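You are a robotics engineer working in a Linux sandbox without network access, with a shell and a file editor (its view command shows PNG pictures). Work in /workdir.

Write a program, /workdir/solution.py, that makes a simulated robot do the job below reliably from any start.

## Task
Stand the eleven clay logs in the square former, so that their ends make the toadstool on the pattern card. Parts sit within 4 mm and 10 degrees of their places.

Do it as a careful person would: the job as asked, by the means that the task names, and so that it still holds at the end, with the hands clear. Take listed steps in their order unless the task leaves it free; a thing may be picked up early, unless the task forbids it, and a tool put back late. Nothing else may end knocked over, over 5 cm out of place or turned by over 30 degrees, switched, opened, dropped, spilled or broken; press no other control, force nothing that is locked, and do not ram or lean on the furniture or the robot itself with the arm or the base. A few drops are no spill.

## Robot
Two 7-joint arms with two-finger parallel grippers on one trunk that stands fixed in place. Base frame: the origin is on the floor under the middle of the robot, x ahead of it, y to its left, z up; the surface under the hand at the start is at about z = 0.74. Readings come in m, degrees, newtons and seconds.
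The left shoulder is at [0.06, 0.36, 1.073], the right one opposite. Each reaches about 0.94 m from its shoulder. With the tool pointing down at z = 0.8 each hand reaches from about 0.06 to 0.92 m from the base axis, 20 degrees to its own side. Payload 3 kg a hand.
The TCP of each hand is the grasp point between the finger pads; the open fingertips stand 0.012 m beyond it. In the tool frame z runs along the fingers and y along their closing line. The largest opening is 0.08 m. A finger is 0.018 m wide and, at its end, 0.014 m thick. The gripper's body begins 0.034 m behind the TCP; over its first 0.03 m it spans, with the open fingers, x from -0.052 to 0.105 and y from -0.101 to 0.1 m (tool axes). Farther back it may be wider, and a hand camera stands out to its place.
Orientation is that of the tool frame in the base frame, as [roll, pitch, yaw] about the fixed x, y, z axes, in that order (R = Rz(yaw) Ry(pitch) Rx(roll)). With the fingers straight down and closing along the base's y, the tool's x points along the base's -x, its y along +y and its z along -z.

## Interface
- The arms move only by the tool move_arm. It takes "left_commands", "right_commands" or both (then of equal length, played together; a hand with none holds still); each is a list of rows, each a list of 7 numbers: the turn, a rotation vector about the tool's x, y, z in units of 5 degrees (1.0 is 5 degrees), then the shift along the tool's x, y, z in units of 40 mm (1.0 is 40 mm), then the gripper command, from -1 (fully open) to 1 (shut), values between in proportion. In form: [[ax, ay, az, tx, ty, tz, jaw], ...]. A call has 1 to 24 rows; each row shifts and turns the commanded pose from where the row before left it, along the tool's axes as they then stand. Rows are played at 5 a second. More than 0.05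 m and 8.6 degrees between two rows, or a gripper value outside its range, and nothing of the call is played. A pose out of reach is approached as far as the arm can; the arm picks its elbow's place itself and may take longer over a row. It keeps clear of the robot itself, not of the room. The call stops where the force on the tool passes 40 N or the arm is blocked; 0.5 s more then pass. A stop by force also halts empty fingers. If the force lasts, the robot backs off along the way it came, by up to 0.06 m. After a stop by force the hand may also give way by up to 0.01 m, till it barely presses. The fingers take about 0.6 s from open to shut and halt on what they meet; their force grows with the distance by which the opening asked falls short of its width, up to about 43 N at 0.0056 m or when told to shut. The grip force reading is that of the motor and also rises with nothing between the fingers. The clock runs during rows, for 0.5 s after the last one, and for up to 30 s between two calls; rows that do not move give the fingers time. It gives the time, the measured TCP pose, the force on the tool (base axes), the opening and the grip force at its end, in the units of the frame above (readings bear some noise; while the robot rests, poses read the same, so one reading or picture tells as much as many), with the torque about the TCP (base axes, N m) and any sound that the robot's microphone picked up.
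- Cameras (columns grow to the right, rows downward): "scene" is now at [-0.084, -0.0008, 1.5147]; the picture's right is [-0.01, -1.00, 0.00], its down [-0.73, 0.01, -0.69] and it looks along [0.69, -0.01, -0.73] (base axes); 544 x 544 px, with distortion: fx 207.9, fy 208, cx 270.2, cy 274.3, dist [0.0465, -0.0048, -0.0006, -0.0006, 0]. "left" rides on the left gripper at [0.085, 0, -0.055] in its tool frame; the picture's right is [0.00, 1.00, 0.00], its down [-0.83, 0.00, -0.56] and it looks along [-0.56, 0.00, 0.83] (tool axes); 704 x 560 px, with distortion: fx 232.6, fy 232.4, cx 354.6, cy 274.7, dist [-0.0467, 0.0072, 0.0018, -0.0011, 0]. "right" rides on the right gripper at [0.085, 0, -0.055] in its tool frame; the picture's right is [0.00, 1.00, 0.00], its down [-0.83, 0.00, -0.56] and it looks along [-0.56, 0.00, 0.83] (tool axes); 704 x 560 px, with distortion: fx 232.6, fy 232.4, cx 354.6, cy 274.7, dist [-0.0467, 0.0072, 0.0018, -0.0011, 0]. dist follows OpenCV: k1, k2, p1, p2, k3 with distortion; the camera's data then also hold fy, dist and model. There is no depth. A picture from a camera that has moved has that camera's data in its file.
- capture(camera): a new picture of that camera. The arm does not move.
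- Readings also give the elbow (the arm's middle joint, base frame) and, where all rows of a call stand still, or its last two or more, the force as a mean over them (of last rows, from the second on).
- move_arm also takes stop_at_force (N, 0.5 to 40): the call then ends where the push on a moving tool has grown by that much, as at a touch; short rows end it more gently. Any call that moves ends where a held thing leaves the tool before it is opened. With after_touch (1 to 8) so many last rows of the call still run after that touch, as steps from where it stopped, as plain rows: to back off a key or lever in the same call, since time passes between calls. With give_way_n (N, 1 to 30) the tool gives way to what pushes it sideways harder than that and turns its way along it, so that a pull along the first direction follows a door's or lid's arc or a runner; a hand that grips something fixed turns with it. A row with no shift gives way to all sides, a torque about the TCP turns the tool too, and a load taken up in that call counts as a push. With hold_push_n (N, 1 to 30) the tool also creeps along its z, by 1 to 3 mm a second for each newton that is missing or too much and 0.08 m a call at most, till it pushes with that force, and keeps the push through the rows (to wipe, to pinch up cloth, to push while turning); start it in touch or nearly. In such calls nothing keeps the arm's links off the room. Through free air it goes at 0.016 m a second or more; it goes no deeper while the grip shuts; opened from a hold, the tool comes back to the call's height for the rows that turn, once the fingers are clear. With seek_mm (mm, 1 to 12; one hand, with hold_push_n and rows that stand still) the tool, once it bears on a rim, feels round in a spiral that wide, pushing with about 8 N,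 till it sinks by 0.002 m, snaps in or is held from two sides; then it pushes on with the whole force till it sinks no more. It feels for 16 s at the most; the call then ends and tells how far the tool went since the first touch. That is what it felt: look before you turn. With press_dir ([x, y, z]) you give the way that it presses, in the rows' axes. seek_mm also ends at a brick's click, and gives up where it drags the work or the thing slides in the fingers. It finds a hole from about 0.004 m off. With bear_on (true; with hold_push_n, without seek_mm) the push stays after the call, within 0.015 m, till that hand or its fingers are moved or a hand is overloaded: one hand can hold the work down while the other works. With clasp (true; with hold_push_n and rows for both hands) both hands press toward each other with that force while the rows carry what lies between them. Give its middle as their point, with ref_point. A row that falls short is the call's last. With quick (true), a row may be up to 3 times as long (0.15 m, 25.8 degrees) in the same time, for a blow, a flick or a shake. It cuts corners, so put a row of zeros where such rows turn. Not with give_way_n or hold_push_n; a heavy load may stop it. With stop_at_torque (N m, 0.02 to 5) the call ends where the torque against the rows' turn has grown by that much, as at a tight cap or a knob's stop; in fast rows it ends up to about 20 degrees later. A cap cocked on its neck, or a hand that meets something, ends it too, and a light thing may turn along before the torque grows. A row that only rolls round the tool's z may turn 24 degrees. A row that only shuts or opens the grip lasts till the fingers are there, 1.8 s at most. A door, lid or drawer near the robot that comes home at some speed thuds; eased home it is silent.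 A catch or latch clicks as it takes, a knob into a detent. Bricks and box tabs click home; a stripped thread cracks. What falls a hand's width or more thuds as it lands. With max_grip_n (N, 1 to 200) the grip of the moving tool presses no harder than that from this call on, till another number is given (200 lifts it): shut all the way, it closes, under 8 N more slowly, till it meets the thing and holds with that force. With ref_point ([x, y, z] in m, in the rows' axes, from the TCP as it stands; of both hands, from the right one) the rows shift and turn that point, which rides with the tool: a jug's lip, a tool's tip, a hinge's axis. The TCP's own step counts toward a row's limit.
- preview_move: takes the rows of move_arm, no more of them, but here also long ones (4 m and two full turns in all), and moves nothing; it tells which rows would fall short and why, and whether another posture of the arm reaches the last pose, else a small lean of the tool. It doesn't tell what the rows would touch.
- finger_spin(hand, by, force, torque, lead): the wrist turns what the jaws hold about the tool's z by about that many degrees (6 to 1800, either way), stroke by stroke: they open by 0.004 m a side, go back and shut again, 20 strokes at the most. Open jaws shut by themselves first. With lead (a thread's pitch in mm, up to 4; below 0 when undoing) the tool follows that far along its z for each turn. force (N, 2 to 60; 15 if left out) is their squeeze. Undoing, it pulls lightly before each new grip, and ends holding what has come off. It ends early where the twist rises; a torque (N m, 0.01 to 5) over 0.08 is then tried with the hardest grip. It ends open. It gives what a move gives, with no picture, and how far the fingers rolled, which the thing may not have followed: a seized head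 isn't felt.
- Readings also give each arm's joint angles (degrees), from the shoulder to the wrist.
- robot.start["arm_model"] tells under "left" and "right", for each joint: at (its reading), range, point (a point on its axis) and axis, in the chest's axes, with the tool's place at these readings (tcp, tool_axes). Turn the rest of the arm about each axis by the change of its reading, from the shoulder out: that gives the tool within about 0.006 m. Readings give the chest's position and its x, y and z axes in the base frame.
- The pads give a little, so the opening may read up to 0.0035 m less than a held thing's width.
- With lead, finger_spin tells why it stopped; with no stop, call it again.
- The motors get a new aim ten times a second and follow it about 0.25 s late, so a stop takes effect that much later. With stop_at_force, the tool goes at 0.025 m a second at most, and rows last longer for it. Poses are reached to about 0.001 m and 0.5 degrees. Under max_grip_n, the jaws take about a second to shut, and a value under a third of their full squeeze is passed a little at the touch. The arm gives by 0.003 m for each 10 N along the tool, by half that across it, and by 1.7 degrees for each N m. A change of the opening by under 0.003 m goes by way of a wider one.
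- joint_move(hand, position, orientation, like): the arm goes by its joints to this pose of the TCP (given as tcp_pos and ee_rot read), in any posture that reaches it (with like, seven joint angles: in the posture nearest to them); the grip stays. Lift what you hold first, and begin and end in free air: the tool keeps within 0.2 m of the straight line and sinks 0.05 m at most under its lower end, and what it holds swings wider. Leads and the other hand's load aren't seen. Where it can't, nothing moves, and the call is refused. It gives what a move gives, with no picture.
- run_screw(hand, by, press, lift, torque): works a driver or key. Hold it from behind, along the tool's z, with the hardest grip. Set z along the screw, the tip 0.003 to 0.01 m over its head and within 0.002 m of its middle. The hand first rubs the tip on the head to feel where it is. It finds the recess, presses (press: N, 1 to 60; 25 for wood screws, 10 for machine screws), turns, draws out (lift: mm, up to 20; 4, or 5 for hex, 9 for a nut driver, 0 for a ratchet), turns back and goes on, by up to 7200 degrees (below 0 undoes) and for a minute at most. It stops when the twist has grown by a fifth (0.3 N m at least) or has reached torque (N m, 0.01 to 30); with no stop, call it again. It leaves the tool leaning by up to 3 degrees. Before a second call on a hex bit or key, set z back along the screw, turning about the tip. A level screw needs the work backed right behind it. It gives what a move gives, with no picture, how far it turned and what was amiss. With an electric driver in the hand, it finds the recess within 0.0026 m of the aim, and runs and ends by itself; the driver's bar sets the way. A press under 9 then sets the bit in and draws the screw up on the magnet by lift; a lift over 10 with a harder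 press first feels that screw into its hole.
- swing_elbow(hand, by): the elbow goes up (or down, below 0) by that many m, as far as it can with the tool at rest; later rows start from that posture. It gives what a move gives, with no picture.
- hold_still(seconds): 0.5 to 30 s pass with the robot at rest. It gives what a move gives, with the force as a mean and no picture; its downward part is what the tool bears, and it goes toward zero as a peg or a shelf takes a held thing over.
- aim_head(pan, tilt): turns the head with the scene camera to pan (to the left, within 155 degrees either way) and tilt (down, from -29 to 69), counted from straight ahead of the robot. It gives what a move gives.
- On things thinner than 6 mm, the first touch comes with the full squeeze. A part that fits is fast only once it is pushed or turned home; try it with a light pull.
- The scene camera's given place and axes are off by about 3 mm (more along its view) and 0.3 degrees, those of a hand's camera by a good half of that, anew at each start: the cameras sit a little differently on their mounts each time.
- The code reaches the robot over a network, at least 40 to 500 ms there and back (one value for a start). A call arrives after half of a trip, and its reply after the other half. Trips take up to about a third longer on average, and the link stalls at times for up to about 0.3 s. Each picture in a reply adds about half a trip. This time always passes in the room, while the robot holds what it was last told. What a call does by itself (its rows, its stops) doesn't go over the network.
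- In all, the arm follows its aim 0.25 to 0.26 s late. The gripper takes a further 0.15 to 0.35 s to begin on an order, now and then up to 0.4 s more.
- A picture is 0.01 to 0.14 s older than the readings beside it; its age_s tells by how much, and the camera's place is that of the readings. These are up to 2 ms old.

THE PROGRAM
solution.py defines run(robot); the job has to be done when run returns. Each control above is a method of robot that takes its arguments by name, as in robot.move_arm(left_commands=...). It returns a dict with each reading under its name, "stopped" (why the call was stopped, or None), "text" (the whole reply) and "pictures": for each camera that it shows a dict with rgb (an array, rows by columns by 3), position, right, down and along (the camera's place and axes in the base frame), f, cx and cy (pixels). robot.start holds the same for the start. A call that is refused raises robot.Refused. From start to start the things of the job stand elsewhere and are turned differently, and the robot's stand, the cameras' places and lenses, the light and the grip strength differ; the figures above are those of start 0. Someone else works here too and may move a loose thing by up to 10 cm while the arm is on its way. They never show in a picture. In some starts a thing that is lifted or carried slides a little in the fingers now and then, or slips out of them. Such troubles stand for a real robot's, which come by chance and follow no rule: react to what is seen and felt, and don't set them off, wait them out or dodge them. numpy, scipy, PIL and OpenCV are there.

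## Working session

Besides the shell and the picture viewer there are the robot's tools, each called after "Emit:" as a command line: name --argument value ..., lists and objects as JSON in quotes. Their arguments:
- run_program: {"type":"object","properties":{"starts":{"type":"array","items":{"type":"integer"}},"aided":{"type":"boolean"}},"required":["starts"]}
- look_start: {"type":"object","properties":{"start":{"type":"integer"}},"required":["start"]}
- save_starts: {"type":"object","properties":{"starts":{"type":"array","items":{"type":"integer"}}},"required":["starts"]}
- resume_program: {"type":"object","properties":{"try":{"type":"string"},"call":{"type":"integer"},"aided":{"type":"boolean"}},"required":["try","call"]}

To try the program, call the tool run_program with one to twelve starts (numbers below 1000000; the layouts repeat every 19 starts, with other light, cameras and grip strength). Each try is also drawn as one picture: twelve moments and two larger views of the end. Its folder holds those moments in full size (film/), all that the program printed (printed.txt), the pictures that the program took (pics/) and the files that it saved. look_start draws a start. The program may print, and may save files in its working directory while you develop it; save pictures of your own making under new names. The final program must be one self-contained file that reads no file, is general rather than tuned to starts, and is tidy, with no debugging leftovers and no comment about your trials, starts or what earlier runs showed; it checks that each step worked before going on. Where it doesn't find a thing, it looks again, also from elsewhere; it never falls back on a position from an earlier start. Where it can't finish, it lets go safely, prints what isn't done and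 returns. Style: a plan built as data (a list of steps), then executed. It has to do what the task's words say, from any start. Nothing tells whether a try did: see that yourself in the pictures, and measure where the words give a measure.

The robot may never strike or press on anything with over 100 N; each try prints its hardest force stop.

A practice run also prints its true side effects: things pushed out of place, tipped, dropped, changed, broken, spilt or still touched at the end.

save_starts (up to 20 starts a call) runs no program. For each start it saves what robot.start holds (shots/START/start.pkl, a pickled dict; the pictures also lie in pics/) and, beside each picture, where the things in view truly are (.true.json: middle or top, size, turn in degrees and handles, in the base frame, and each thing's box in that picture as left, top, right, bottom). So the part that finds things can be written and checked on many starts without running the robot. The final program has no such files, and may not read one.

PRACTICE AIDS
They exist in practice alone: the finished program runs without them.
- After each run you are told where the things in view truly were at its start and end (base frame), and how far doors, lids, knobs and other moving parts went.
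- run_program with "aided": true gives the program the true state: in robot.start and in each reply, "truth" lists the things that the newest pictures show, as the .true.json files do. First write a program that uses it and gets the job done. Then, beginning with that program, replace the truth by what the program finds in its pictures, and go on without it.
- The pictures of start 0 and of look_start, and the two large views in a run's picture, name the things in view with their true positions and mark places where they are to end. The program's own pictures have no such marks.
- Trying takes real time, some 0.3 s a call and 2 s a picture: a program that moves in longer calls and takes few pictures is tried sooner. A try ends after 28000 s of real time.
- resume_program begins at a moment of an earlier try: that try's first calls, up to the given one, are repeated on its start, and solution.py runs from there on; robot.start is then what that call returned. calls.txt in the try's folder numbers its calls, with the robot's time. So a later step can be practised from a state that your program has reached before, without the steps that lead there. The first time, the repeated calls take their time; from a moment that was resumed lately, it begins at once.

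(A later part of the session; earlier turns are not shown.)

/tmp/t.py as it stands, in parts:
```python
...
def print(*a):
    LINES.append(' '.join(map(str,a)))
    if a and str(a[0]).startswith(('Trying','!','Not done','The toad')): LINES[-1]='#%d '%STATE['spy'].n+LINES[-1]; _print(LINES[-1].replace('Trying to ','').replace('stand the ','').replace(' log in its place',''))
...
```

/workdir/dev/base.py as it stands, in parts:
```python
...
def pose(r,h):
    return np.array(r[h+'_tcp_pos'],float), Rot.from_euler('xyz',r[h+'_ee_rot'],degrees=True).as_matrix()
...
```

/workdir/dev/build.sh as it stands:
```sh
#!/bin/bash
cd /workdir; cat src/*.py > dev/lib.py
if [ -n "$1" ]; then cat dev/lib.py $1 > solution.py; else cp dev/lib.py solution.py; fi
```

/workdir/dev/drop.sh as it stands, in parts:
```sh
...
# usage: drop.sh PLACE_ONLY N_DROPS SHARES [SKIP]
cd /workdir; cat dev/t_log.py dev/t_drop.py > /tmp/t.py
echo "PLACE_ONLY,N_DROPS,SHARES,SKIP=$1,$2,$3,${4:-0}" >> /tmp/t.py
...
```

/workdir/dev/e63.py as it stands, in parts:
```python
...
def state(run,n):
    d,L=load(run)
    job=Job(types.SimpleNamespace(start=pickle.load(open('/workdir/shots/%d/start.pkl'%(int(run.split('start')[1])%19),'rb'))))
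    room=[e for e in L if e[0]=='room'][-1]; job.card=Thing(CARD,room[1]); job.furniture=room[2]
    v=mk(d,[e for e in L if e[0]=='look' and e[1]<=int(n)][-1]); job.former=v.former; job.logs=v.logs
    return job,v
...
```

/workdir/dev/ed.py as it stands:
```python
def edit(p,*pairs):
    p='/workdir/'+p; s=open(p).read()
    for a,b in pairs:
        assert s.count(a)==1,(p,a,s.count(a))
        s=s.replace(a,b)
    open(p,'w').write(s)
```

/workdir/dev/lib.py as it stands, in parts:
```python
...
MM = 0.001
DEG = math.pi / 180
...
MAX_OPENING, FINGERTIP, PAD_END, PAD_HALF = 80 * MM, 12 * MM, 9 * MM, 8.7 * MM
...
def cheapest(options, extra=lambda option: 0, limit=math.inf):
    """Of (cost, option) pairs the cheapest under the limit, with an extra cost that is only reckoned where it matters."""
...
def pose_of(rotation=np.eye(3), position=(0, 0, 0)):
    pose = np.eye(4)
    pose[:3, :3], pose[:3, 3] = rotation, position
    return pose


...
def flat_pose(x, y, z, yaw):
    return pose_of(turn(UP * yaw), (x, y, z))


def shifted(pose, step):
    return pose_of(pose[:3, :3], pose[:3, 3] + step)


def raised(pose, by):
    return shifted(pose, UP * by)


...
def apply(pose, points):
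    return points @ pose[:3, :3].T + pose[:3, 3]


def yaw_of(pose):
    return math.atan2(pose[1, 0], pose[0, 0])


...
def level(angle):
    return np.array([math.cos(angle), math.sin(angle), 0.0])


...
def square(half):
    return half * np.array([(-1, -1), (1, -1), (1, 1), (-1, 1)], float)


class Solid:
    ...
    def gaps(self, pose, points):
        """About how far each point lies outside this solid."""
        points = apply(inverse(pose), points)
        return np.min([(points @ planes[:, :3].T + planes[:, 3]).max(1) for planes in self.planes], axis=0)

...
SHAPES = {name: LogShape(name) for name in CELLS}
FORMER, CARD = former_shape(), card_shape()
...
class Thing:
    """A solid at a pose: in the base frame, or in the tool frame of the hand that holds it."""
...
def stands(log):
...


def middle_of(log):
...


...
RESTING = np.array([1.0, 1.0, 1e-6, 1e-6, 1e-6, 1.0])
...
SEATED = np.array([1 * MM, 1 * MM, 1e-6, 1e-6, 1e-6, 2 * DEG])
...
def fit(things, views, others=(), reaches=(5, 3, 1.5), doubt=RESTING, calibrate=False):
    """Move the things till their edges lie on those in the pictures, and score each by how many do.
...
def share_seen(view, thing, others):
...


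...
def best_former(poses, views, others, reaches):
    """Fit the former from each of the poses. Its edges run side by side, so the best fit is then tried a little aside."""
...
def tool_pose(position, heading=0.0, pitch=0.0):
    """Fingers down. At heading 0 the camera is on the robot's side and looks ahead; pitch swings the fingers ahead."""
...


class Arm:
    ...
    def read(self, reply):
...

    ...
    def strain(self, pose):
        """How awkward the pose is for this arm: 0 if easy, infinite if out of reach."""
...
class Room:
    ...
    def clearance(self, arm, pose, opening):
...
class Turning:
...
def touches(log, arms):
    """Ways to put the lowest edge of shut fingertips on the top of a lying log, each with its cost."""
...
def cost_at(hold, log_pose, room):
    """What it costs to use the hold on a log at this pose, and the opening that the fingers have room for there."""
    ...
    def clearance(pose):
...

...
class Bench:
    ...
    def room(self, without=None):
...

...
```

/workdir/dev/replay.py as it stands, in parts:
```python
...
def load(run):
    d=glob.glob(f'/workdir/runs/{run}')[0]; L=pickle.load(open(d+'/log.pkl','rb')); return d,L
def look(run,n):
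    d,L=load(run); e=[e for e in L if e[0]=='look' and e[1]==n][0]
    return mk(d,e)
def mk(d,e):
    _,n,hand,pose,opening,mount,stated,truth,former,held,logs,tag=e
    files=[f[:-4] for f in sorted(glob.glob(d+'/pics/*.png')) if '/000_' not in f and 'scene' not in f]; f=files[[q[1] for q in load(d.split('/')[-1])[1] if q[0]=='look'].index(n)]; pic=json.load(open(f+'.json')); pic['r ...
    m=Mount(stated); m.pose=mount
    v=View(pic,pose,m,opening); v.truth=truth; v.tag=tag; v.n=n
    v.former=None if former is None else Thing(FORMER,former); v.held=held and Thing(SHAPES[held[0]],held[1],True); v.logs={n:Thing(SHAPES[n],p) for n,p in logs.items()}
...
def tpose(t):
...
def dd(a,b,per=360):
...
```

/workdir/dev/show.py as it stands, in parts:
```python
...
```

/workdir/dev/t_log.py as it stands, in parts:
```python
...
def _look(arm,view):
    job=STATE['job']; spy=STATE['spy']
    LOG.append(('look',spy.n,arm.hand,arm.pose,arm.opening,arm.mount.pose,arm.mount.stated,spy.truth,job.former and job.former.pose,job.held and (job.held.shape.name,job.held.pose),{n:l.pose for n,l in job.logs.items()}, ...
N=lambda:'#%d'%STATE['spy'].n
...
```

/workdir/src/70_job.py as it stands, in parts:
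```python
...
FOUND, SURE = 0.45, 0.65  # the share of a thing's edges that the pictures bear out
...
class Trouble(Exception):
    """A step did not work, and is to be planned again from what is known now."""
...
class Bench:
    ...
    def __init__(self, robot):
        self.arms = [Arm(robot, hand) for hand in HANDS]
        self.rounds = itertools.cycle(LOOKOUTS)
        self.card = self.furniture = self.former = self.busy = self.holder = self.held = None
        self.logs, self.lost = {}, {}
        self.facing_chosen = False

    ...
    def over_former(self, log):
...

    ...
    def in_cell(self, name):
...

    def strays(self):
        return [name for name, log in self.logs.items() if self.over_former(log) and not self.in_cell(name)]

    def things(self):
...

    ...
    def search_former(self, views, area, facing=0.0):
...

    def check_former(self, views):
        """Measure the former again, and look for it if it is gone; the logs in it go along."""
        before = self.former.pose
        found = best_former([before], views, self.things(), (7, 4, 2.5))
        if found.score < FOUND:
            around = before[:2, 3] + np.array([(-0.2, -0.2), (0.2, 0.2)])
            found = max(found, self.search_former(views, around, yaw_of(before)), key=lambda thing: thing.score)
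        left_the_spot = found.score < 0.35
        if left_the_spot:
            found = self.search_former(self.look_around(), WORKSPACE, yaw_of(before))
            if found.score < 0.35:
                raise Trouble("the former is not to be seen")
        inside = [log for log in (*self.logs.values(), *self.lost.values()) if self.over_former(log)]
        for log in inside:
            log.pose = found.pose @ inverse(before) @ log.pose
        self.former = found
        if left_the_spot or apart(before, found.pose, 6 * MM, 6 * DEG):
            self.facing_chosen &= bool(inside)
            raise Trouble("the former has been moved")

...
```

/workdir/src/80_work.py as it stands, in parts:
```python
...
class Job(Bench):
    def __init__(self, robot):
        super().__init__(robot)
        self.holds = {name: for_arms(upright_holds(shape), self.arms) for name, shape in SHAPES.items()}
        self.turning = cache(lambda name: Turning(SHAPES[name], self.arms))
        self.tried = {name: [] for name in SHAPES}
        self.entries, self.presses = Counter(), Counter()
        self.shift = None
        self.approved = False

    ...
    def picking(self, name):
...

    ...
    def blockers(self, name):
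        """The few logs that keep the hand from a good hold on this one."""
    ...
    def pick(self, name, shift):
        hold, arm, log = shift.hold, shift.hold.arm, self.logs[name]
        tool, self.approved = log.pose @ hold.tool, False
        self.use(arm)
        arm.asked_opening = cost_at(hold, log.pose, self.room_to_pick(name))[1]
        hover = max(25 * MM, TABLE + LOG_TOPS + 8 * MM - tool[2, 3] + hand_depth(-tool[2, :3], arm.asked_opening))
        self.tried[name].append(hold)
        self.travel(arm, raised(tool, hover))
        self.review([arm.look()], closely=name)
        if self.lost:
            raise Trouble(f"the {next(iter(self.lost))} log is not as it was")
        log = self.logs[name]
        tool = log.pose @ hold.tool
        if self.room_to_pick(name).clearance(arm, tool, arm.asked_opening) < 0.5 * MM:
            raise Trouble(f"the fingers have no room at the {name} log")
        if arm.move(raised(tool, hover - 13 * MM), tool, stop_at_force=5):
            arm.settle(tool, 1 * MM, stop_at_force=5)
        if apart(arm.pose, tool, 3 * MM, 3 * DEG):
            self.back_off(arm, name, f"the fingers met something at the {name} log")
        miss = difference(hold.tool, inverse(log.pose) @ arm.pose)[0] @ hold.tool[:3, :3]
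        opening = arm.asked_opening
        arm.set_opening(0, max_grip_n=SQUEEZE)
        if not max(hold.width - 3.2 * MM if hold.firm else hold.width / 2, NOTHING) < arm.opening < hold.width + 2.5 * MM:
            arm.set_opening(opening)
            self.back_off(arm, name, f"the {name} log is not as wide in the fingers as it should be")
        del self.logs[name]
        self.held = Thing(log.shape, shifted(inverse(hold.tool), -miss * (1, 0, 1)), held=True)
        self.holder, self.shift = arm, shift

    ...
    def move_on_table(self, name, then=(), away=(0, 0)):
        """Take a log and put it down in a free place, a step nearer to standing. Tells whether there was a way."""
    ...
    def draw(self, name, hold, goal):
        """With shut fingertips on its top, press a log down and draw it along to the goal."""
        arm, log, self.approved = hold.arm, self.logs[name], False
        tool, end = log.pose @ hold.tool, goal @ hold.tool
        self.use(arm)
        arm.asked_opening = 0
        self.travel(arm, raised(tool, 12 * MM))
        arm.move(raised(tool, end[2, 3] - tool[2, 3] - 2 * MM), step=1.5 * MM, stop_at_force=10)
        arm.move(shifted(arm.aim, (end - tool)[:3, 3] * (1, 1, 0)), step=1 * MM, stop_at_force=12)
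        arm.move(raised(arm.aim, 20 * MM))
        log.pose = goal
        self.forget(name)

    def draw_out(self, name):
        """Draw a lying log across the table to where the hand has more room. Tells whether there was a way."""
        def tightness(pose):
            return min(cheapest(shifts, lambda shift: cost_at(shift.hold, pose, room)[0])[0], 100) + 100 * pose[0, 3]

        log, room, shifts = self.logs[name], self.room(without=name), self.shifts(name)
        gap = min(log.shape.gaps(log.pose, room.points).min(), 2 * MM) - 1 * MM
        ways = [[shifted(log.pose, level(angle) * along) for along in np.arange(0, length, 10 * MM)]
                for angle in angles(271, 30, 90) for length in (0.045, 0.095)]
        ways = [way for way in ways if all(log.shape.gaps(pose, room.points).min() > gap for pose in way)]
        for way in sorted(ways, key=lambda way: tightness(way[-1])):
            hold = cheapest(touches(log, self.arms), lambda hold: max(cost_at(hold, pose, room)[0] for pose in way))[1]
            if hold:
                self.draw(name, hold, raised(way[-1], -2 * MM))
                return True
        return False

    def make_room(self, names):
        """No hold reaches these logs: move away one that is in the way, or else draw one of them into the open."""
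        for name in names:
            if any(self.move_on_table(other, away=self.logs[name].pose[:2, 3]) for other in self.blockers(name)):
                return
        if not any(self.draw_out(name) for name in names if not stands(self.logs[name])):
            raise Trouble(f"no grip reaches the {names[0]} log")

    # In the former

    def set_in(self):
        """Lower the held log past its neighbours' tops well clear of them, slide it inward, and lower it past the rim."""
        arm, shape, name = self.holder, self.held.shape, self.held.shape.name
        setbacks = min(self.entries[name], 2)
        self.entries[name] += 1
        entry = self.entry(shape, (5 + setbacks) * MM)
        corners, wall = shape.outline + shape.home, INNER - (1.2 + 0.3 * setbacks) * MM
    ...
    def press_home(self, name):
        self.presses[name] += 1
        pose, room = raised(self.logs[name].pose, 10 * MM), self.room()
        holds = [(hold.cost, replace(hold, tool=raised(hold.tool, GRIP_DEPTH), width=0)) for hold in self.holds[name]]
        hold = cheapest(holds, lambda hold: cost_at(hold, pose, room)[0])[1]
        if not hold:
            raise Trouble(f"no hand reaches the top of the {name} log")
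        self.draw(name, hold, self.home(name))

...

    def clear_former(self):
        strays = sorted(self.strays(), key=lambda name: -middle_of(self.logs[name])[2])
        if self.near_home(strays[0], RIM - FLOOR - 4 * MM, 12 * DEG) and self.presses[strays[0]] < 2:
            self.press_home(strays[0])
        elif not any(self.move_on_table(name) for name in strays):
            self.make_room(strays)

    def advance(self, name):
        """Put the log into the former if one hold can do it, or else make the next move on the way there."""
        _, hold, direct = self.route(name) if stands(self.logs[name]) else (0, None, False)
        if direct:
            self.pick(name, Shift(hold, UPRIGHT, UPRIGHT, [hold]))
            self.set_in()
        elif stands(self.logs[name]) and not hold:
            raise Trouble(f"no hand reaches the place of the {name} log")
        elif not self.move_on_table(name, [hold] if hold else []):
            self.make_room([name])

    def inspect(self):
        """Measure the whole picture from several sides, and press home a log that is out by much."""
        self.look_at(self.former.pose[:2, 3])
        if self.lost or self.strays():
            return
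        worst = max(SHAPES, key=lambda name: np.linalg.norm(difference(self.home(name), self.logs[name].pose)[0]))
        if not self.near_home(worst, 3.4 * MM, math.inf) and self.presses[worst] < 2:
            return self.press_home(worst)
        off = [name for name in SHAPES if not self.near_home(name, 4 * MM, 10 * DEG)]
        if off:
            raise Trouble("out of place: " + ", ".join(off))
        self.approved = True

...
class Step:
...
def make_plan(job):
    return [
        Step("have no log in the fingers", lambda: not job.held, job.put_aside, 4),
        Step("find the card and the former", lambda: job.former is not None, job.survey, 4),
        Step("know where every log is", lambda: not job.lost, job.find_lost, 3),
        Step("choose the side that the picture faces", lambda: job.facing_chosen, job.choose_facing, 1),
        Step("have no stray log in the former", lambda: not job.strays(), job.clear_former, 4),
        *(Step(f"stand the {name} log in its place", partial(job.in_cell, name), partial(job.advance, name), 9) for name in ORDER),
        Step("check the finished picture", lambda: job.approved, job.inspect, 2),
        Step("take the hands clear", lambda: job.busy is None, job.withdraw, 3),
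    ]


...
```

```bash
cd /workdir; cat src/30_view.py
```

```text
# ---------------------------------------------------------------- pictures and model fitting

OPPONENT = np.float32([[0.33, 0.33, 0.33], [0.8, -0.8, 0.0], [0.4, 0.4, -0.8]])
SLOPE_FILTER = np.float32([[-0.027, -0.216, -0.484, 0, 0.484, 0.216, 0.027]])


def sample(image, pixels):
    """The image's values at a two-dimensional array of pixels."""
    return cv2.remap(image, np.float32(pixels), None, cv2.INTER_LINEAR, borderMode=cv2.BORDER_REPLICATE)


def camera_pose(picture):
    left, _, right = np.linalg.svd(np.array([picture["right"], picture["down"], picture["along"]], float).T)
    return pose_of(left @ right, picture["position"])


class Mount:
    """Where a hand's camera is said to sit on the tool, and where it is found to sit."""

    def __init__(self, stated):
        self.stated, self.pose = stated, stated.copy()


class View:
    def __init__(self, picture, tool, mount, opening):
        self.tool, self.mount = tool, mount
        self.fingers = hand_shape(opening)
        self.rgb = np.ascontiguousarray(picture["rgb"], np.uint8)
        self.focal = np.array([picture["f"], picture.get("fy", picture["f"])])
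        self.centre = np.array([picture["cx"], picture["cy"]])
        self.dist = np.array(picture.get("dist", np.zeros(5)), float)
        self.size = np.array(self.rgb.shape[1::-1])
        self.maps = {}

    @property
    def camera(self):
        return self.tool @ self.mount.pose

    @property
    def eye(self):
        return self.camera[:3, 3]

    def project(self, points):
        """Pixels of points; those behind or far beside the camera land far outside the picture."""
        local = apply(inverse(self.camera), points)
        depth = np.maximum(local[..., 2], 1e-4)
        x, y = local[..., 0] / depth, local[..., 1] / depth
        k1, k2, p1, p2, k3 = self.dist
        r2 = np.minimum(x * x + y * y, 5.0)
        radial = 1 + r2 * (k1 + r2 * (k2 + r2 * k3))
        cx, cy = x.clip(-2.3, 2.3), y.clip(-2.3, 2.3)
        bent = np.stack([x * radial + 2 * p1 * cx * cy + p2 * (r2 + 2 * cx * cx),
                         y * radial + 2 * p2 * cx * cy + p1 * (r2 + 2 * cy * cy)], -1)
        return (bent * self.focal + self.centre).clip(-5000, 5000)

    def rays(self, pixels):
        matrix = np.array([[self.focal[0], 0, self.centre[0]], [0, self.focal[1], self.centre[1]], [0, 0, 1]])
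        flat = cv2.undistortPointsIter(np.float64(pixels).reshape(-1, 1, 2), matrix, self.dist, None, None, (1, 20, 0))
        return np.c_[flat[:, 0], np.ones(len(flat))] @ self.camera[:3, :3].T

    def inside(self, pixels, border=4):
        columns, rows = pixels[..., 0], pixels[..., 1]
        return (np.minimum(columns, rows) > border) & (columns < self.size[0] - 1 - border) & (rows < self.size[1] - 1 - border)

    @cached_property
    def clear(self):
        """1 where the hand does not hide the room."""
        grid = np.stack(np.meshgrid(*(np.arange(1.5, length, 4) for length in self.size)), -1)
        hidden = self.fingers.hides(self.tool, self.eye, self.eye + 0.3 * unit(self.rays(grid)), 1.5 * MM)
        return cv2.resize(np.uint8(~hidden).reshape(grid.shape[:2]), self.rgb.shape[1::-1])

    def colour_map(self, colour):
        """How well each pixel matches the colour, from 0 to 255. Grey counts where it has edges."""
        if colour not in self.maps:
            levels = np.log(cv2.GaussianBlur(np.float32(self.rgb), (0, 0), 0.8) + 3)
            width, height = self.size
            palm = np.median(levels[height * 7 // 8::2, width // 6:-width // 6:2].reshape(-1, 3), axis=0)
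            red, green, blue = cv2.split(levels - palm)
            redness, blueness, spread = TINTS[colour]
            red, blue = red - green, blue - green
            strength = ((red * redness + blue * blueness) / (redness ** 2 + blueness ** 2)).clip(SHEEN, 1)
            stray = ((red - strength * redness) ** 2 + (blue - strength * blueness) ** 2) / spread ** 2
            match = np.exp(-stray.clip(max=4) ** 2)
            if colour == "red":
                match = np.maximum(match, ndimage.binary_fill_holes(match > 0.3))
            if colour == "grey":
                slope = np.hypot(*np.gradient(green))
                match = cv2.GaussianBlur(match * (slope / 0.03).clip(0, 1), (0, 0), 1.5)
            self.maps[colour] = np.uint8(match * 255)
        return self.maps[colour]

    def shows(self, colour, pixels):
        return sample(self.colour_map(colour), pixels) / np.float32(255)

    def sees(self, pixels):
        return self.inside(pixels) & (sample(self.clear, pixels) > 0)


@dataclass(eq=False)
class Thing:
    """A solid at a pose: in the base frame, or in the tool frame of the hand that holds it."""
    shape: Solid
    pose: np.ndarray
    held: bool = False
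    score: float = 0.0

    def seen_from(self, view):
        return view.tool @ self.pose if self.held else self.pose

    def moved(self, pose):
        return Thing(self.shape, pose, self.held)


def stands(log):
    return lean_of(log.pose) < 6 * DEG


def middle_of(log):
    return apply(log.pose, UP * LOG_HEIGHT / 2)


@dataclass
class Marks:
    """Points on a thing's edges as one view should show them."""
    points: np.ndarray
    pixels: np.ndarray
    normals: np.ndarray
    rim: np.ndarray
    bright: np.ndarray

    def only(self, keep):
        return Marks(*(values[keep] for values in vars(self).values()))


def may_overlap(view, one, other):
    sights = [apply(item.seen_from(view), item.shape.middle) - view.eye for item in (one, other)]
    spans = [math.asin(min(item.shape.radius / np.linalg.norm(sight), 1)) for item, sight in zip((one, other), sights)]
    return unit(sights[0]) @ unit(sights[1]) > math.cos(sum(spans))


def visible_marks(view, thing, others):
    shape, pose, eye = thing.shape, thing.seen_from(view), view.eye
    sight = unit(apply(inverse(pose), eye) - shape.points)
    one, other = (sight * shape.face).sum(1), (sight * shape.other_face).sum(1)
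    points = apply(pose, shape.points)
    pixels = view.project(points)
    keep = np.flatnonzero((np.maximum(one, other) > 0.02) & view.inside(pixels))
    blockers = [(shape, pose, -0.15 * MM)] * (len(shape.pieces) > 1) + [(view.fingers, view.tool, 0.6 * MM)]
    blockers += [(item.shape, item.seen_from(view), 0.2 * MM) for item in others
                 if item.shape is not shape and may_overlap(view, item, thing)]
    for solid, where, margin in blockers:
        if len(keep):
            keep = keep[~solid.hides(where, eye, points[keep], margin)]
    points, pixels, one, other = points[keep], pixels[keep], one[keep], other[keep]
    along = view.project(points + shape.tangents[keep] @ pose[:3, :3].T * 0.1 * MM) - pixels
    normals = unit(along)[:, ::-1] * (1, -1)
    faces = np.array([shape.face[keep], shape.other_face[keep]])
    seen, beyond = np.where((one > 0.02)[:, None], faces, faces[::-1])
    outward = beyond - seen * (seen * beyond).sum(1)[:, None]
    outward = view.project(points + outward @ pose[:3, :3].T * 0.1 * MM) - pixels
    normals *= np.where((normals * outward).sum(1) < 0, -1, 1)[:, None]
    marks = Marks(shape.points[keep], pixels, normals, np.minimum(one, other) < 0.02, shape.bright[keep])
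    return marks.only(np.linalg.norm(along, axis=1) > 0.02)


def measure_edges(view, marks, reach):
    """For each mark, the offset in pixels to the clearest edge across it, and that edge's contrast."""
    offsets = np.arange(-reach - 2, reach + 2.01, 0.5)
    lines = marks.pixels[:, None] + marks.normals[:, None] * offsets[None, :, None]
    along = (marks.normals[:, ::-1] * (1, -1))[:, None]
    profile = sum(np.float32(sample(view.rgb, lines + along * step)) for step in (-1, 0, 1)) / 3
    slope = cv2.filter2D(cv2.transform(profile, OPPONENT), -1, SLOPE_FILTER)
    slope[..., 0] *= np.where(marks.bright[:, None] & (slope[..., 0] > 0), 0.1, 1)
    contrast = np.sqrt(np.einsum("ijk,ijk->ij", slope, slope))
    peaks = (contrast >= np.roll(contrast, 1, 1)) & (contrast >= np.roll(contrast, -1, 1)) & (np.abs(offsets) <= reach)
    best = (contrast * peaks * np.exp(-0.5 * (offsets / reach) ** 2)).argmax(1).clip(1, len(offsets) - 2)
    rows = np.arange(len(best))
    low, top, high = (contrast[rows, best + k] for k in (-1, 0, 1))
    fine = (0.5 * (high - low) / np.maximum(2 * top - low - high, 1e-6)).clip(-0.5, 0.5)
    return offsets[best] + 0.5 * fine, top * peaks[rows, best]
```

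```bash
cd /workdir; export OMP_NUM_THREADS=1; dev/build.sh; cat > dev/e64.py <<'EOF'
import sys,time; sys.path.insert(0,'/workdir/dev')
from replay import *
def groups(run,limit=150):
    d,L=load(run); files=[f[:-4] for f in sorted(glob.glob(d+'/pics/*.png')) if '/000_' not in f and 'scene' not in f]
    E=[e for e in L if e[0]=='look']; out=[]; cur=[]
    for e in E:
        if e[8] is None: continue
        tag=e[11]
        if tag=='look_at':
            cur.append(e)
            if len(cur)==4: out.append(cur); cur=[]
        elif tag in ('pick','g','look','let_go','set_in'): 
            cur=[]; out.append([e])
    return d,out[:limit]
def V0(before,views,things): return best_former([before],views,things,(7,4,2.5))
def make(margin,doubt=RESTING):
    def V(before,views,things):
        stay=Thing(FORMER,before); fit([stay],views,things,(2.5,1.5),doubt)
        found=V0(before,views,things)
        return found if found.score>stay.score+margin else stay
    return V
D1=np.array([0.3*MM,0.3*MM,1e-6,1e-6,1e-6,0.5*DEG])
VS={'V0':V0,'m0':make(0),'m05':make(0.05),'m1':make(0.1),'m1p':make(0.1,D1)}
for run in sys.argv[1:]:
    d,G=groups(run); state={k:G[0][0][8] for k in VS}; res={k:[] for k in VS}
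    for g in G:
        views=[mk(d,e) for e in g]; v=views[-1]; t=next((u.truth['square cane former'] for u in views if 'square cane former' in u.truth),None)
        others=[x for x in v.things if x is not v.former]
        if not t: continue
        if v.tag not in ('look',) and sum(share_seen(u,v.former,v.things) for u in views if np.linalg.norm(u.eye-v.former.pose[:3,3])<0.3)<=0.3: continue
        for k,V in VS.items():
            f=V(state[k],views,others); e=dd(tpose(t),f.pose,90)
            if f.score>=0.35: state[k]=f.pose
            res[k].append((np.hypot(*e[:2]),f.score,v.tag=='look',abs(e[5])))
    print(run,len(res['V0']))
    for k,r in res.items():
        r=np.array(r,float); s=r[r[:,2]>0]
        print('   %4s med %.2f p90 %.2f max %.1f n>2 %d | set_in med %.2f max %.1f | yaw max %.1f min score %.2f'%(k,np.median(r[:,0]),np.percentile(r[:,0],90),r[:,0].max(),(r[:,0]>2).sum(),np.median(s[:,0]),s[:,0].max(),r[:,3].max(),r[:,1].min()),flush=True)
EOF
python - <<'EOF'
import pickle,collections
print(collections.Counter(e[11] for e in pickle.load(open('/workdir/runs/031_start90/log.pkl','rb')) if e[0]=='look'))
print(collections.Counter(e[11] for e in pickle.load(open('/workdir/runs/026_start78/log.pkl','rb')) if e[0]=='look'))
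EOF
(python dev/e64.py 033_start83 026_start78 023_start62 > /tmp/a.txt 2>&1 & python dev/e64.py 031_start90 031_start89 031_start88 025_start71 > /tmp/b.txt 2>&1; wait); cat /tmp/a.txt /tmp/b.txt
```

```text
Counter({'g': 214})
Counter({'look': 24, 'look_at': 20, 'pick': 12, 'let_go': 12, 'look_around': 8, 'put_down': 1})
numpy/_core/fromnumeric.py:3860: RuntimeWarning: Mean of empty slice.
  return _methods._mean(a, axis=axis, dtype=dtype,
numpy/_core/_methods.py:144: RuntimeWarning: invalid value encountered in scalar divide
  ret = ret.dtype.type(ret / rcount)
033_start83 117
Traceback (most recent call last):
  File "/workdir/dev/e64.py", line 38, in <module>
    print('   %4s med %.2f p90 %.2f max %.1f n>2 %d | set_in med %.2f max %.1f | yaw max %.1f min score %.2f'%(k,np.median(r[:,0]),np.percentile(r[:,0],90),r[:,0].max(),(r[:,0]>2).sum(),np.median(s[:,0]),s[:,0].max(),r[:,3].max(),r[:,1].min()),flush=True)
                                                                                                                                                                                                            ~~~~~~~~~~^^
ValueError: zero-size array to reduction operation maximum which has no identity
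numpy/_core/fromnumeric.py:3860: RuntimeWarning: Mean of empty slice.
  return _methods._mean(a, axis=axis, dtype=dtype,
numpy/_core/_methods.py:144: RuntimeWarning: invalid value encountered in scalar divide
  ret = ret.dtype.type(ret / rcount)
031_start90 115
Traceback (most recent call last):
  File "/workdir/dev/e64.py", line 38, in <module>
    print('   %4s med %.2f p90 %.2f max %.1f n>2 %d | set_in med %.2f max %.1f | yaw max %.1f min score %.2f'%(k,np.median(r[:,0]),np.percentile(r[:,0],90),r[:,0].max(),(r[:,0]>2).sum(),np.median(s[:,0]),s[:,0].max(),r[:,3].max(),r[:,1].min()),flush=True)
                                                                                                                                                                                                            ~~~~~~~~~~^^
ValueError: zero-size array to reduction operation maximum which has no identity
```

```bash
cd /workdir; export OMP_NUM_THREADS=1; python - <<'EOF'
import sys; sys.path.insert(0,'dev'); from ed import edit
edit('dev/t_log.py',("not in ('look_from','<listcomp>')","not in ('look_from','<listcomp>','g')"),("for k in range(2,6)","for k in range(2,7)"))
edit('dev/replay.py',("L=pickle.load(open(d+'/log.pkl','rb')); return d,L","""L=pickle.load(open(d+'/log.pkl','rb'))
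    idx=[i for i,e in enumerate(L) if e[0]=='look']; caller={}
    if L[idx[0]][11]=='g':
        T=open(d+'/log.txt').read(); import re
        single={int(n) for n in re.findall(r'#(\\d+) measure [a-z ]+ 1 ',T)}
        for i in idx:
            e=L[i]; near=e[8] is not None and np.linalg.norm(e[8][:2,3]-e[3][:2,3])<0.07
            L[i]=e[:11]+('look_around' if e[8] is None else ('look' if near else 'put_down') if e[9] and e[4]<0.07 else 'pick' if e[1] in single else 'look_at',)
    return d,L"""))
EOF
(python dev/e64.py 033_start83 026_start78 023_start62 > /tmp/a.txt 2>&1 & python dev/e64.py 031_start90 031_start89 031_start88 025_start71 > /tmp/b.txt 2>&1; wait); cat /tmp/a.txt /tmp/b.txt
```

```text
033_start83 142
     V0 med 2.70 p90 5.28 max 6.8 n>2 97 | set_in med 2.90 max 5.9 | yaw max 8.4 min score 0.03
     m0 med 2.78 p90 4.89 max 7.1 n>2 98 | set_in med 2.76 max 5.6 | yaw max 8.3 min score 0.03
    m05 med 2.22 p90 3.12 max 5.5 n>2 72 | set_in med 2.33 max 4.4 | yaw max 13.3 min score 0.03
     m1 med 1.38 p90 2.98 max 3.8 n>2 64 | set_in med 1.84 max 3.3 | yaw max 5.9 min score 0.03
    m1p med 1.70 p90 2.80 max 6.1 n>2 71 | set_in med 2.55 max 2.8 | yaw max 13.5 min score 0.03
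026_start78 48
     V0 med 0.63 p90 2.09 max 4.5 n>2 6 | set_in med 0.69 max 2.7 | yaw max 1.0 min score 0.54
     m0 med 0.61 p90 1.37 max 4.5 n>2 4 | set_in med 0.67 max 1.3 | yaw max 1.0 min score 0.54
    m05 med 0.61 p90 1.28 max 4.5 n>2 2 | set_in med 0.68 max 1.2 | yaw max 0.6 min score 0.54
     m1 med 0.61 p90 1.13 max 2.6 n>2 1 | set_in med 0.68 max 1.2 | yaw max 0.6 min score 0.53
    m1p med 0.61 p90 1.03 max 3.8 n>2 2 | set_in med 0.71 max 1.2 | yaw max 0.6 min score 0.51
023_start62 65
     V0 med 0.58 p90 1.00 max 4.0 n>2 4 | set_in med 0.64 max 1.0 | yaw max 1.1 min score 0.47
     m0 med 0.58 p90 0.95 max 4.0 n>2 4 | set_in med 0.63 max 1.0 | yaw max 1.1 min score 0.47
    m05 med 0.55 p90 0.88 max 2.0 n>2 1 | set_in med 0.63 max 1.0 | yaw max 1.7 min score 0.47
     m1 med 0.56 p90 0.90 max 2.0 n>2 1 | set_in med 0.63 max 1.0 | yaw max 1.7 min score 0.44
    m1p med 0.49 p90 0.79 max 4.0 n>2 1 | set_in med 0.58 max 1.0 | yaw max 1.0 min score 0.47
031_start90 75
     V0 med 0.59 p90 0.97 max 6.0 n>2 5 | set_in med 0.60 max 6.0 | yaw max 0.8 min score 0.42
     m0 med 0.59 p90 0.96 max 6.0 n>2 5 | set_in med 0.60 max 6.0 | yaw max 0.8 min score 0.42
    m05 med 0.53 p90 0.84 max 1.2 n>2 0 | set_in med 0.53 max 0.8 | yaw max 0.5 min score 0.39
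     m1 med 0.53 p90 0.84 max 1.2 n>2 0 | set_in med 0.53 max 0.8 | yaw max 0.5 min score 0.39
    m1p med 0.52 p90 0.78 max 1.0 n>2 0 | set_in med 0.54 max 0.8 | yaw max 0.5 min score 0.39
031_start89 64
     V0 med 0.57 p90 1.01 max 3.8 n>2 3 | set_in med 0.58 max 1.1 | yaw max 3.3 min score 0.43
     m0 med 0.57 p90 0.89 max 2.4 n>2 1 | set_in med 0.58 max 1.1 | yaw max 0.8 min score 0.49
    m05 med 0.52 p90 0.82 max 2.1 n>2 1 | set_in med 0.49 max 0.9 | yaw max 1.0 min score 0.47
     m1 med 0.52 p90 0.82 max 2.1 n>2 1 | set_in med 0.49 max 0.9 | yaw max 1.0 min score 0.47
    m1p med 0.52 p90 0.81 max 2.4 n>2 1 | set_in med 0.55 max 0.8 | yaw max 0.6 min score 0.47
031_start88 67
     V0 med 0.27 p90 0.63 max 4.0 n>2 2 | set_in med 0.25 max 0.7 | yaw max 0.6 min score 0.53
     m0 med 0.27 p90 0.59 max 2.5 n>2 1 | set_in med 0.22 max 0.7 | yaw max 0.6 min score 0.54
    m05 med 0.27 p90 0.58 max 2.5 n>2 1 | set_in med 0.24 max 0.7 | yaw max 0.6 min score 0.54
     m1 med 0.27 p90 0.57 max 2.5 n>2 1 | set_in med 0.24 max 0.6 | yaw max 0.6 min score 0.55
    m1p med 0.25 p90 0.52 max 2.8 n>2 1 | set_in med 0.22 max 0.6 | yaw max 0.6 min score 0.52
025_start71 38
     V0 med 0.59 p90 0.76 max 3.3 n>2 1 | set_in med 0.56 max 0.8 | yaw max 0.5 min score 0.54
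     m0 med 0.59 p90 0.76 max 3.4 n>2 1 | set_in med 0.56 max 0.8 | yaw max 0.5 min score 0.55
    m05 med 0.51 p90 0.73 max 0.8 n>2 0 | set_in med 0.50 max 0.8 | yaw max 0.6 min score 0.55
     m1 med 0.51 p90 0.73 max 0.8 n>2 0 | set_in med 0.50 max 0.8 | yaw max 0.6 min score 0.55
    m1p med 0.50 p90 0.70 max 0.7 n>2 0 | set_in med 0.49 max 0.7 | yaw max 0.6 min score 0.55
```

```bash
cd /workdir; export OMP_NUM_THREADS=1; sed -i "s|files=\[f\[:-4\] for f in sorted(glob.glob(d+'/pics/\*.png'))|files=[f[:-4] for f in sorted(glob.glob(d+'/pics/*.png'),key=lambda f:int(f.split('/')[-1].split('_')[0]))|" dev/replay.py; grep -n -B3 -A3 -E "former 0\.[0-9]+ \(0.[0-9] (6.0|4.6|5.9|3.9)" runs/031_start90/log.txt | cut -c1-170; python dev/e64.py 033_start83
```

```text
55-   #133 measure cream 1 0.98 err (-0.4 -0.2 0.0|0.0 -0.0 -1.9) at (0.1 1.0 0.0|-0.0 0.0 -0.2)
56-      true: brown (0.2 -0.2 -0|-0.7) large r (0.1 0.1 -0|-0 0 -0.3) cream (0.5 1.3 -0|-0 0 1.7)
57-#133 pick small red right firm cost 0.0 pitch -0 roll -0 w 22.5 closing [-0. -1.  0.] put lean 0 put pitch 0
58:      former 0.64 (0.4 3.9 0.0|0.0 -0.0 0.4)
59-   #135 measure small red 1 0.89 err (-0.4 0.0 -0.0|0.0 0.0 0.6) 
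60-   width 21.4 (0.7 -0.0 -0.3|0.0 0.0 0.0)
61-   #139 held 0.84  change (-0.2 -0.3 -0.5|-0.1 -0.0 0.0) err (-0.7 -0.1 -0.1|-0.1 -0.3 1.4) at (-5.5 3.7 47.9|-0.1 -0.3 0.0)
62:      former 0.56 (0.2 6.0 0.0|0.0 -0.0 0.4)
63-   #141 held 0.74  change (-0.1 -0.1 0.0|0.0 0.0 0.1) err (-0.5 0.0 -0.2|-0.1 -0.3 1.5) at (1.7 0.5 25.8|-0.1 -0.3 0.1)
64:      former 0.54 (0.2 4.6 0.0|0.0 -0.0 0.4)
65-   #145 STOP stopped in row 6 (right hand): touch [0.5338, -0.1601, 0.8171] [1.4, -1.1, 0.4] []
66-   #145 forget cream lower
67-#145 Trying to stand the small red log in its place: the small red log met the rim.
68-   #147 held 0.87  change (-0.1 0.0 -0.1|-0.0 -0.0 -0.0) err (-0.7 -0.6 -0.2|0.2 0.1 0.9) at (-102.8 -13.1 39.8|0.2 0.1 -5.5)
69-   #149 STOP stopped in row 6 (right hand): touch [0.4645, -0.0844, 0.7853] [0.5, 0.1, 0.6] []
70:      former 0.50 (0.8 5.9 0.0|0.0 -0.0 0.8)
71-   #153 measure small red 1 0.88 err (-0.6 0.3 -0.0|-0.0 0.0 0.9) 
72-      former 0.45 (0.3 4.2 0.0|0.0 -0.0 0.2)
73-   #162 measure brown 4 0.93 err (-0.6 0.3 -0.2|-0.1 -0.2 -0.1) at (3.5 0.4 -0.2|-0.1 -0.2 1.7)
033_start83 142
     V0 med 0.76 p90 1.65 max 6.2 n>2 8 | set_in med 0.59 max 6.2 | yaw max 3.9 min score 0.33
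     m0 med 0.72 p90 1.35 max 3.2 n>2 4 | set_in med 0.53 max 1.3 | yaw max 2.2 min score 0.41
    m05 med 0.71 p90 1.24 max 3.4 n>2 4 | set_in med 0.48 max 1.3 | yaw max 2.0 min score 0.41
     m1 med 0.70 p90 1.12 max 1.5 n>2 0 | set_in med 0.45 max 1.1 | yaw max 2.0 min score 0.41
    m1p med 0.63 p90 1.05 max 1.3 n>2 0 | set_in med 0.46 max 1.1 | yaw max 0.7 min score 0.37
```

```bash
cd /workdir; export OMP_NUM_THREADS=1; python - <<'EOF'
s=open('dev/e64.py').read()
s=s.replace("VS={'V0':V0,'m0':make(0),'m05':make(0.05),'m1':make(0.1),'m1p':make(0.1,D1)}","""
def wide(margin,doubt=RESTING,r=3):
    def V(before,views,things):
        stay=Thing(FORMER,before); fit([stay],views,things,(2.5,1.5),doubt)
        found=best_former([before]+[before@flat_pose(*p,0,0) for p in square(r*MM)],views,things,(7,4,2.5))
        return found if found.score>stay.score+margin else stay
    return V
D2=np.array([0.3*MM,0.3*MM,1e-6,1e-6,1e-6,0.5*DEG])
VS={'m1':make(0.1),'m1s':make(0.1,SEATED),'w1':wide(0.1),'w1s':wide(0.1,SEATED)}
rng=np.random.default_rng(0)""")
s=s.replace("            res[k].append((np.hypot(*e[:2]),f.score,v.tag=='look',abs(e[5])))","""            g=V(shifted(f.pose,off),views,others); e2=dd(tpose(t),g.pose,90)
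            res[k].append((np.hypot(*e[:2]),f.score,v.tag=='look',abs(e[5]),np.hypot(*e2[:2])<1.5))""")
s=s.replace("        for k,V in VS.items():","        off=tpose(t)[:3,:3]@level(rng.integers(8)*math.pi/4)*rng.uniform(3,7)*MM\n        for k,V in VS.items():")
s=s.replace("min score %.2f'%","min score %.2f recover %.2f (set_in %.2f)'%").replace("r[:,1].min()),","r[:,1].min(),r[:,4].mean(),s[:,4].mean()),")
open('dev/e65.py','w').write(s)
EOF
(python dev/e65.py 033_start83 026_start78 023_start62 > /tmp/a.txt 2>&1 & python dev/e65.py 031_start90 031_start89 031_start88 024_start68 > /tmp/b.txt 2>&1; wait); cat /tmp/a.txt /tmp/b.txt
```

```text
Traceback (most recent call last):
  File "/workdir/dev/e65.py", line 46, in <module>
    print(run,len(res['V0']))
                  ~~~^^^^^^
KeyError: 'V0'
Traceback (most recent call last):
  File "/workdir/dev/e65.py", line 46, in <module>
    print(run,len(res['V0']))
                  ~~~^^^^^^
KeyError: 'V0'
```

```bash
cd /workdir; export OMP_NUM_THREADS=1; sed -i "s/len(res\['V0'\])/len(res['m1'])/" dev/e65.py
(python dev/e65.py 033_start83 026_start78 023_start62 > /tmp/a.txt 2>&1 & python dev/e65.py 031_start90 031_start89 031_start88 024_start68 > /tmp/b.txt 2>&1; wait); cat /tmp/a.txt /tmp/b.txt
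```

```text
Still running in the background as job /tmp/bash_jobs.1000/5f53f79f9f0e (pid 13465).
```

```bash
cat /tmp/a.txt /tmp/b.txt
```

```text
033_start83 142
     m1 med 0.70 p90 1.12 max 1.5 n>2 0 | set_in med 0.45 max 1.1 | yaw max 2.0 min score 0.41 recover 0.39 (set_in 0.36)
    m1s med 0.69 p90 1.09 max 1.4 n>2 0 | set_in med 0.45 max 1.1 | yaw max 1.4 min score 0.40 recover 0.38 (set_in 0.36)
     w1 med 0.70 p90 1.14 max 1.9 n>2 0 | set_in med 0.45 max 1.1 | yaw max 2.0 min score 0.41 recover 0.74 (set_in 0.79)
    w1s med 0.70 p90 1.11 max 1.8 n>2 0 | set_in med 0.50 max 1.1 | yaw max 1.4 min score 0.41 recover 0.75 (set_in 0.81)
026_start78 48
     m1 med 0.61 p90 1.13 max 2.6 n>2 1 | set_in med 0.68 max 1.2 | yaw max 0.6 min score 0.53 recover 0.17 (set_in 0.17)
    m1s med 0.61 p90 1.13 max 1.8 n>2 0 | set_in med 0.68 max 1.2 | yaw max 0.5 min score 0.50 recover 0.17 (set_in 0.17)
     w1 med 0.67 p90 5.14 max 5.8 n>2 7 | set_in med 0.74 max 5.8 | yaw max 0.6 min score 0.45 recover 0.65 (set_in 0.75)
    w1s med 0.67 p90 5.13 max 5.8 n>2 6 | set_in med 0.75 max 5.8 | yaw max 0.5 min score 0.45 recover 0.65 (set_in 0.75)
023_start62 65
     m1 med 0.56 p90 0.90 max 2.0 n>2 1 | set_in med 0.63 max 1.0 | yaw max 1.7 min score 0.44 recover 0.48 (set_in 0.54)
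    m1s med 0.56 p90 0.87 max 1.3 n>2 0 | set_in med 0.62 max 1.0 | yaw max 1.7 min score 0.46 recover 0.48 (set_in 0.54)
     w1 med 0.56 p90 0.90 max 2.0 n>2 1 | set_in med 0.63 max 1.0 | yaw max 1.7 min score 0.44 recover 0.86 (set_in 1.00)
    w1s med 0.56 p90 0.87 max 1.3 n>2 0 | set_in med 0.62 max 1.0 | yaw max 1.7 min score 0.46 recover 0.86 (set_in 1.00)
031_start90 75
     m1 med 0.53 p90 0.84 max 1.2 n>2 0 | set_in med 0.53 max 0.8 | yaw max 0.5 min score 0.39 recover 0.33 (set_in 0.33)
    m1s med 0.52 p90 0.81 max 1.1 n>2 0 | set_in med 0.53 max 0.8 | yaw max 0.5 min score 0.39 recover 0.33 (set_in 0.33)
     w1 med 0.53 p90 0.84 max 1.2 n>2 0 | set_in med 0.53 max 0.8 | yaw max 0.5 min score 0.39 recover 0.84 (set_in 0.96)
    w1s med 0.52 p90 0.81 max 1.1 n>2 0 | set_in med 0.53 max 0.8 | yaw max 0.5 min score 0.39 recover 0.85 (set_in 0.96)
031_start89 64
     m1 med 0.52 p90 0.82 max 2.1 n>2 1 | set_in med 0.49 max 0.9 | yaw max 1.0 min score 0.47 recover 0.45 (set_in 0.43)
    m1s med 0.52 p90 0.83 max 1.7 n>2 0 | set_in med 0.48 max 0.9 | yaw max 0.9 min score 0.48 recover 0.47 (set_in 0.39)
     w1 med 0.53 p90 0.84 max 2.9 n>2 2 | set_in med 0.49 max 0.9 | yaw max 0.7 min score 0.48 recover 0.77 (set_in 0.91)
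    w1s med 0.52 p90 0.84 max 2.9 n>2 1 | set_in med 0.48 max 0.9 | yaw max 0.7 min score 0.48 recover 0.81 (set_in 0.91)
031_start88 67
     m1 med 0.27 p90 0.57 max 2.5 n>2 1 | set_in med 0.24 max 0.6 | yaw max 0.6 min score 0.55 recover 0.36 (set_in 0.27)
    m1s med 0.27 p90 0.56 max 1.9 n>2 0 | set_in med 0.24 max 0.6 | yaw max 0.7 min score 0.55 recover 0.36 (set_in 0.27)
     w1 med 0.27 p90 0.57 max 2.5 n>2 1 | set_in med 0.24 max 0.6 | yaw max 0.6 min score 0.55 recover 0.91 (set_in 1.00)
    w1s med 0.27 p90 0.56 max 1.9 n>2 0 | set_in med 0.24 max 0.6 | yaw max 0.7 min score 0.55 recover 0.91 (set_in 1.00)
024_start68 48
     m1 med 0.46 p90 0.83 max 1.4 n>2 0 | set_in med 0.45 max 0.8 | yaw max 0.5 min score 0.45 recover 0.46 (set_in 0.58)
    m1s med 0.45 p90 0.83 max 1.4 n>2 0 | set_in med 0.45 max 0.8 | yaw max 0.5 min score 0.45 recover 0.46 (set_in 0.58)
     w1 med 0.46 p90 0.83 max 1.4 n>2 0 | set_in med 0.45 max 0.8 | yaw max 0.5 min score 0.45 recover 0.77 (set_in 0.83)
    w1s med 0.45 p90 0.83 max 1.4 n>2 0 | set_in med 0.45 max 0.8 | yaw max 0.5 min score 0.45 recover 0.79 (set_in 0.88)
```

```bash
cd /workdir; export OMP_NUM_THREADS=1; cat > /tmp/p.py <<'EOF'
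import sys; sys.path.insert(0,'dev'); from ed import edit
edit('src/70_job.py',
('''        """Measure the former again, and look for it if it is gone; the logs in it go along."""
        before = self.former.pose
        found = best_former([before], views, self.things(), (7, 4, 2.5))
        if found.score < FOUND:
            around = before[:2, 3] + np.array([(-0.2, -0.2), (0.2, 0.2)])
            found = max(found, self.search_former(views, around, yaw_of(before)), key=lambda thing: thing.score)
''','''        """Measure the former again, and look for it if it is gone; the logs in it go along.

        One side of a wall is easily taken for the other, so it counts as moved only where that fits clearly better.
        """
        before, stayed = self.former.pose, Thing(FORMER, self.former.pose)
        fit([stayed], views, self.things(), (2.5, 1.5), SEATED)
        aside = [before @ flat_pose(*step, 0, 0) for step in square(3 * MM) if len(views) > 1]
        moved = best_former([before, *aside], views, self.things(), (7, 4, 2.5))
        if max(stayed.score, moved.score) < FOUND:
            around = before[:2, 3] + np.array([(-0.2, -0.2), (0.2, 0.2)])
            moved = max(moved, self.search_former(views, around, yaw_of(before)), key=lambda thing: thing.score)
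        found = moved if moved.score > stayed.score + 0.1 else stayed
'''))
EOF
python /tmp/p.py; dev/build.sh; python dev/e63.py
```

```text
True
[[ 0.98  0.    0.18  0.89]
 [ 0.18  0.   -0.98  0.05]
 [-0.    1.    0.    0.75]
 [ 0.    0.    0.    1.  ]]
```

```bash
cd /workdir; export OMP_NUM_THREADS=1; cat > dev/e66.py <<'EOF'
from e63 import *
job,v=state('033_start91',49); name='brown'; log=job.logs[name]=Thing(SHAPES[name],pickle.load(open('/tmp/b91.pkl','rb')))
R=job.room(without=name); top=(*middle_of(log)[:2],0.751); print(top)
for arm in job.arms:
  for pitch in (30,35,40,45,-30,-35,-40,-45,-50,-55):
    o=[]
    for heading in range(0,360,10):
        T=tool_pose(top,heading*DEG,pitch*DEG)@pose_of(position=(-np.sign(pitch)*PAD_HALF,0,-FINGERTIP))
        st=[arm.strain(raised(T,b)) for b in (0,0.07)]
        if st[0]<99: o.append((heading,round(st[0],1),round(st[1],1),round(R.clearance(arm,T,0.005)*1e3)))
    print(arm.hand,pitch,o)
EOF
cd dev; python e66.py
```

```text
(np.float64(0.8893534058714611), np.float64(0.032540235828122044), 0.751)
left 30 []
left 35 []
left 40 []
left 45 []
left -30 []
left -35 []
left -40 []
left -45 []
left -50 []
left -55 [(180, np.float64(2.0), np.float64(0.7), -7)]
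right 30 []
right 35 []
right 40 []
right 45 []
right -30 []
right -35 []
right -40 []
right -45 []
right -50 []
right -55 []
```

```bash
cd /workdir; export OMP_NUM_THREADS=1; cat > /tmp/p.py <<'EOF'
import sys,re; sys.path.insert(0,'dev'); from ed import edit
s=open('src/80_work.py').read()
a=s.index("    def draw_out("); b=s.index("    # In the former")
s=s[:a]+'''    def draw_out(self, name):
        """Draw a lying log along to where a hold has room for it. Tells whether there was a way."""
        def leeway(pose):
            return min(log.shape.gaps(pose, room.points).min(), FORMER.gaps(self.former.pose, apply(pose, log.shape.skin)).min())

        def grip(pose):
            return cheapest(shifts, lambda shift: cost_at(shift.hold, pose, room)[0])[0]

        log, room, shifts = self.logs[name], self.room(without=name), self.shifts(name)
        ways = [[shifted(log.pose, level(angle) * along) for along in np.linspace(0, length, 8)]
                for angle in angles(360, 30) for length in (12 * MM, 40 * MM, 90 * MM)]
        least = min(leeway(log.pose), 2 * MM) - 1 * MM
        ways = [(grip(way[-1]) + 50 * way[-1][0, 3], way) for way in ways if min(map(leeway, way)) > least]
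        for cost, way in sorted(ways, key=lambda pair: pair[0]):
            hold = cheapest(touches(log, self.arms), lambda hold: max(cost_at(hold, pose, room)[0] for pose in way))[1]
            if hold and cost < math.inf:
                self.draw(name, hold, raised(way[-1], -2 * MM))
                return True
        return False

    def make_room(self, name):
        """Draw a log that no hold reaches into the open, or move away one that is in the way. Tells whether there was a way."""
        log = self.logs[name]
        return (not stands(log) and self.draws[name] < 4 and self.draw_out(name)
                or any(self.move_on_table(other, away=log.pose[:2, 3]) for other in self.blockers(name)))

'''+s[b:]
open('src/80_work.py','w').write(s)
edit('src/80_work.py',
("self.entries, self.presses = Counter(), Counter()","self.entries, self.draws = Counter(), Counter()"),
("        self.presses[name] += 1\n",""),
("        tool, end = log.pose @ hold.tool, goal @ hold.tool\n","        tool, end = log.pose @ hold.tool, goal @ hold.tool\n        self.draws[name] += 1\n"),
("self.presses[strays[0]] < 2","self.draws[strays[0]] < 2"),
("self.presses[worst] < 2","self.draws[worst] < 2"),
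("    def clear_former(self):","    def free_strays(self):"),
('''        elif not any(self.move_on_table(name) for name in strays):
            self.make_room(strays)
''','''        elif not any(map(self.move_on_table, strays)) and not any(map(self.make_room, strays)):
            raise Trouble(f"no grip reaches the {strays[0]} log")
'''),
("            self.make_room([name])\n","            self.hemmed_in.add(name)\n            raise Trouble(f\"the {name} log is hemmed in\")\n"),
("        del self.logs[name]\n        self.held =","        del self.logs[name]\n        self.hemmed_in.discard(name)\n        self.held ="),
('Step("have no stray log in the former", lambda: not job.strays(), job.clear_former, 4)','Step("have no log astray in the former or hemmed in", lambda: not job.strays(), job.free_strays, 4)'),
)
edit('src/70_job.py',
("        self.logs, self.lost = {}, {}\n","        self.logs, self.lost, self.hemmed_in = {}, {}, set()\n"),
("        return [name for name, log in self.logs.items() if self.over_former(log) and not self.in_cell(name)]",
 "        return [name for name, log in self.logs.items()\n                if (self.over_former(log) or name in self.hemmed_in) and not self.in_cell(name)]"))
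EOF
python /tmp/p.py; dev/build.sh; cat > dev/e67.py <<'EOF'
from e63 import *
run,name,n=sys.argv[1:4]; job,v=state(run,n)
t=time.time(); print(job.blockers(name),time.time()-t)
def draw(name,hold,goal):
    log=job.logs[name]; T=log.pose@hold.tool
    print('draw',log.pose[:3,3],goal[:3,3],hold.arm.hand,T[:3,3],T[:3,2]); log.pose=raised(goal,0.002)
    print(cheapest(job.shifts(name),lambda s: job.picking(name)(s.hold))[0])
job.draw=draw
t=time.time(); print(job.logs[name].pose[:3,3],job.draw_out(name),time.time()-t)
EOF
cd dev; python e67.py 031_start91 brown 52; python e67.py 033_start83 cream 580;  python e67.py 033_start85 brown 80
```

```text
[] 1.2065093517303467
draw [0.9  0.11 0.75] [0.9  0.2  0.74] left [0.88 0.1  0.77] [ 0.48 -0.13 -0.87]
4.583915317999499
[0.9  0.11 0.75] True 4.950116872787476
['large red', 'brown'] 1.6997644901275635
draw [0.83 0.04 0.75] [0.83 0.13 0.75] left [0.85 0.04 0.77] [ 0.36 -0.1  -0.93]
28.8793755120717
[0.83 0.04 0.75] True 6.666419744491577
[] 3.258626937866211
[0.74 0.08 0.76] False 5.189364194869995
```

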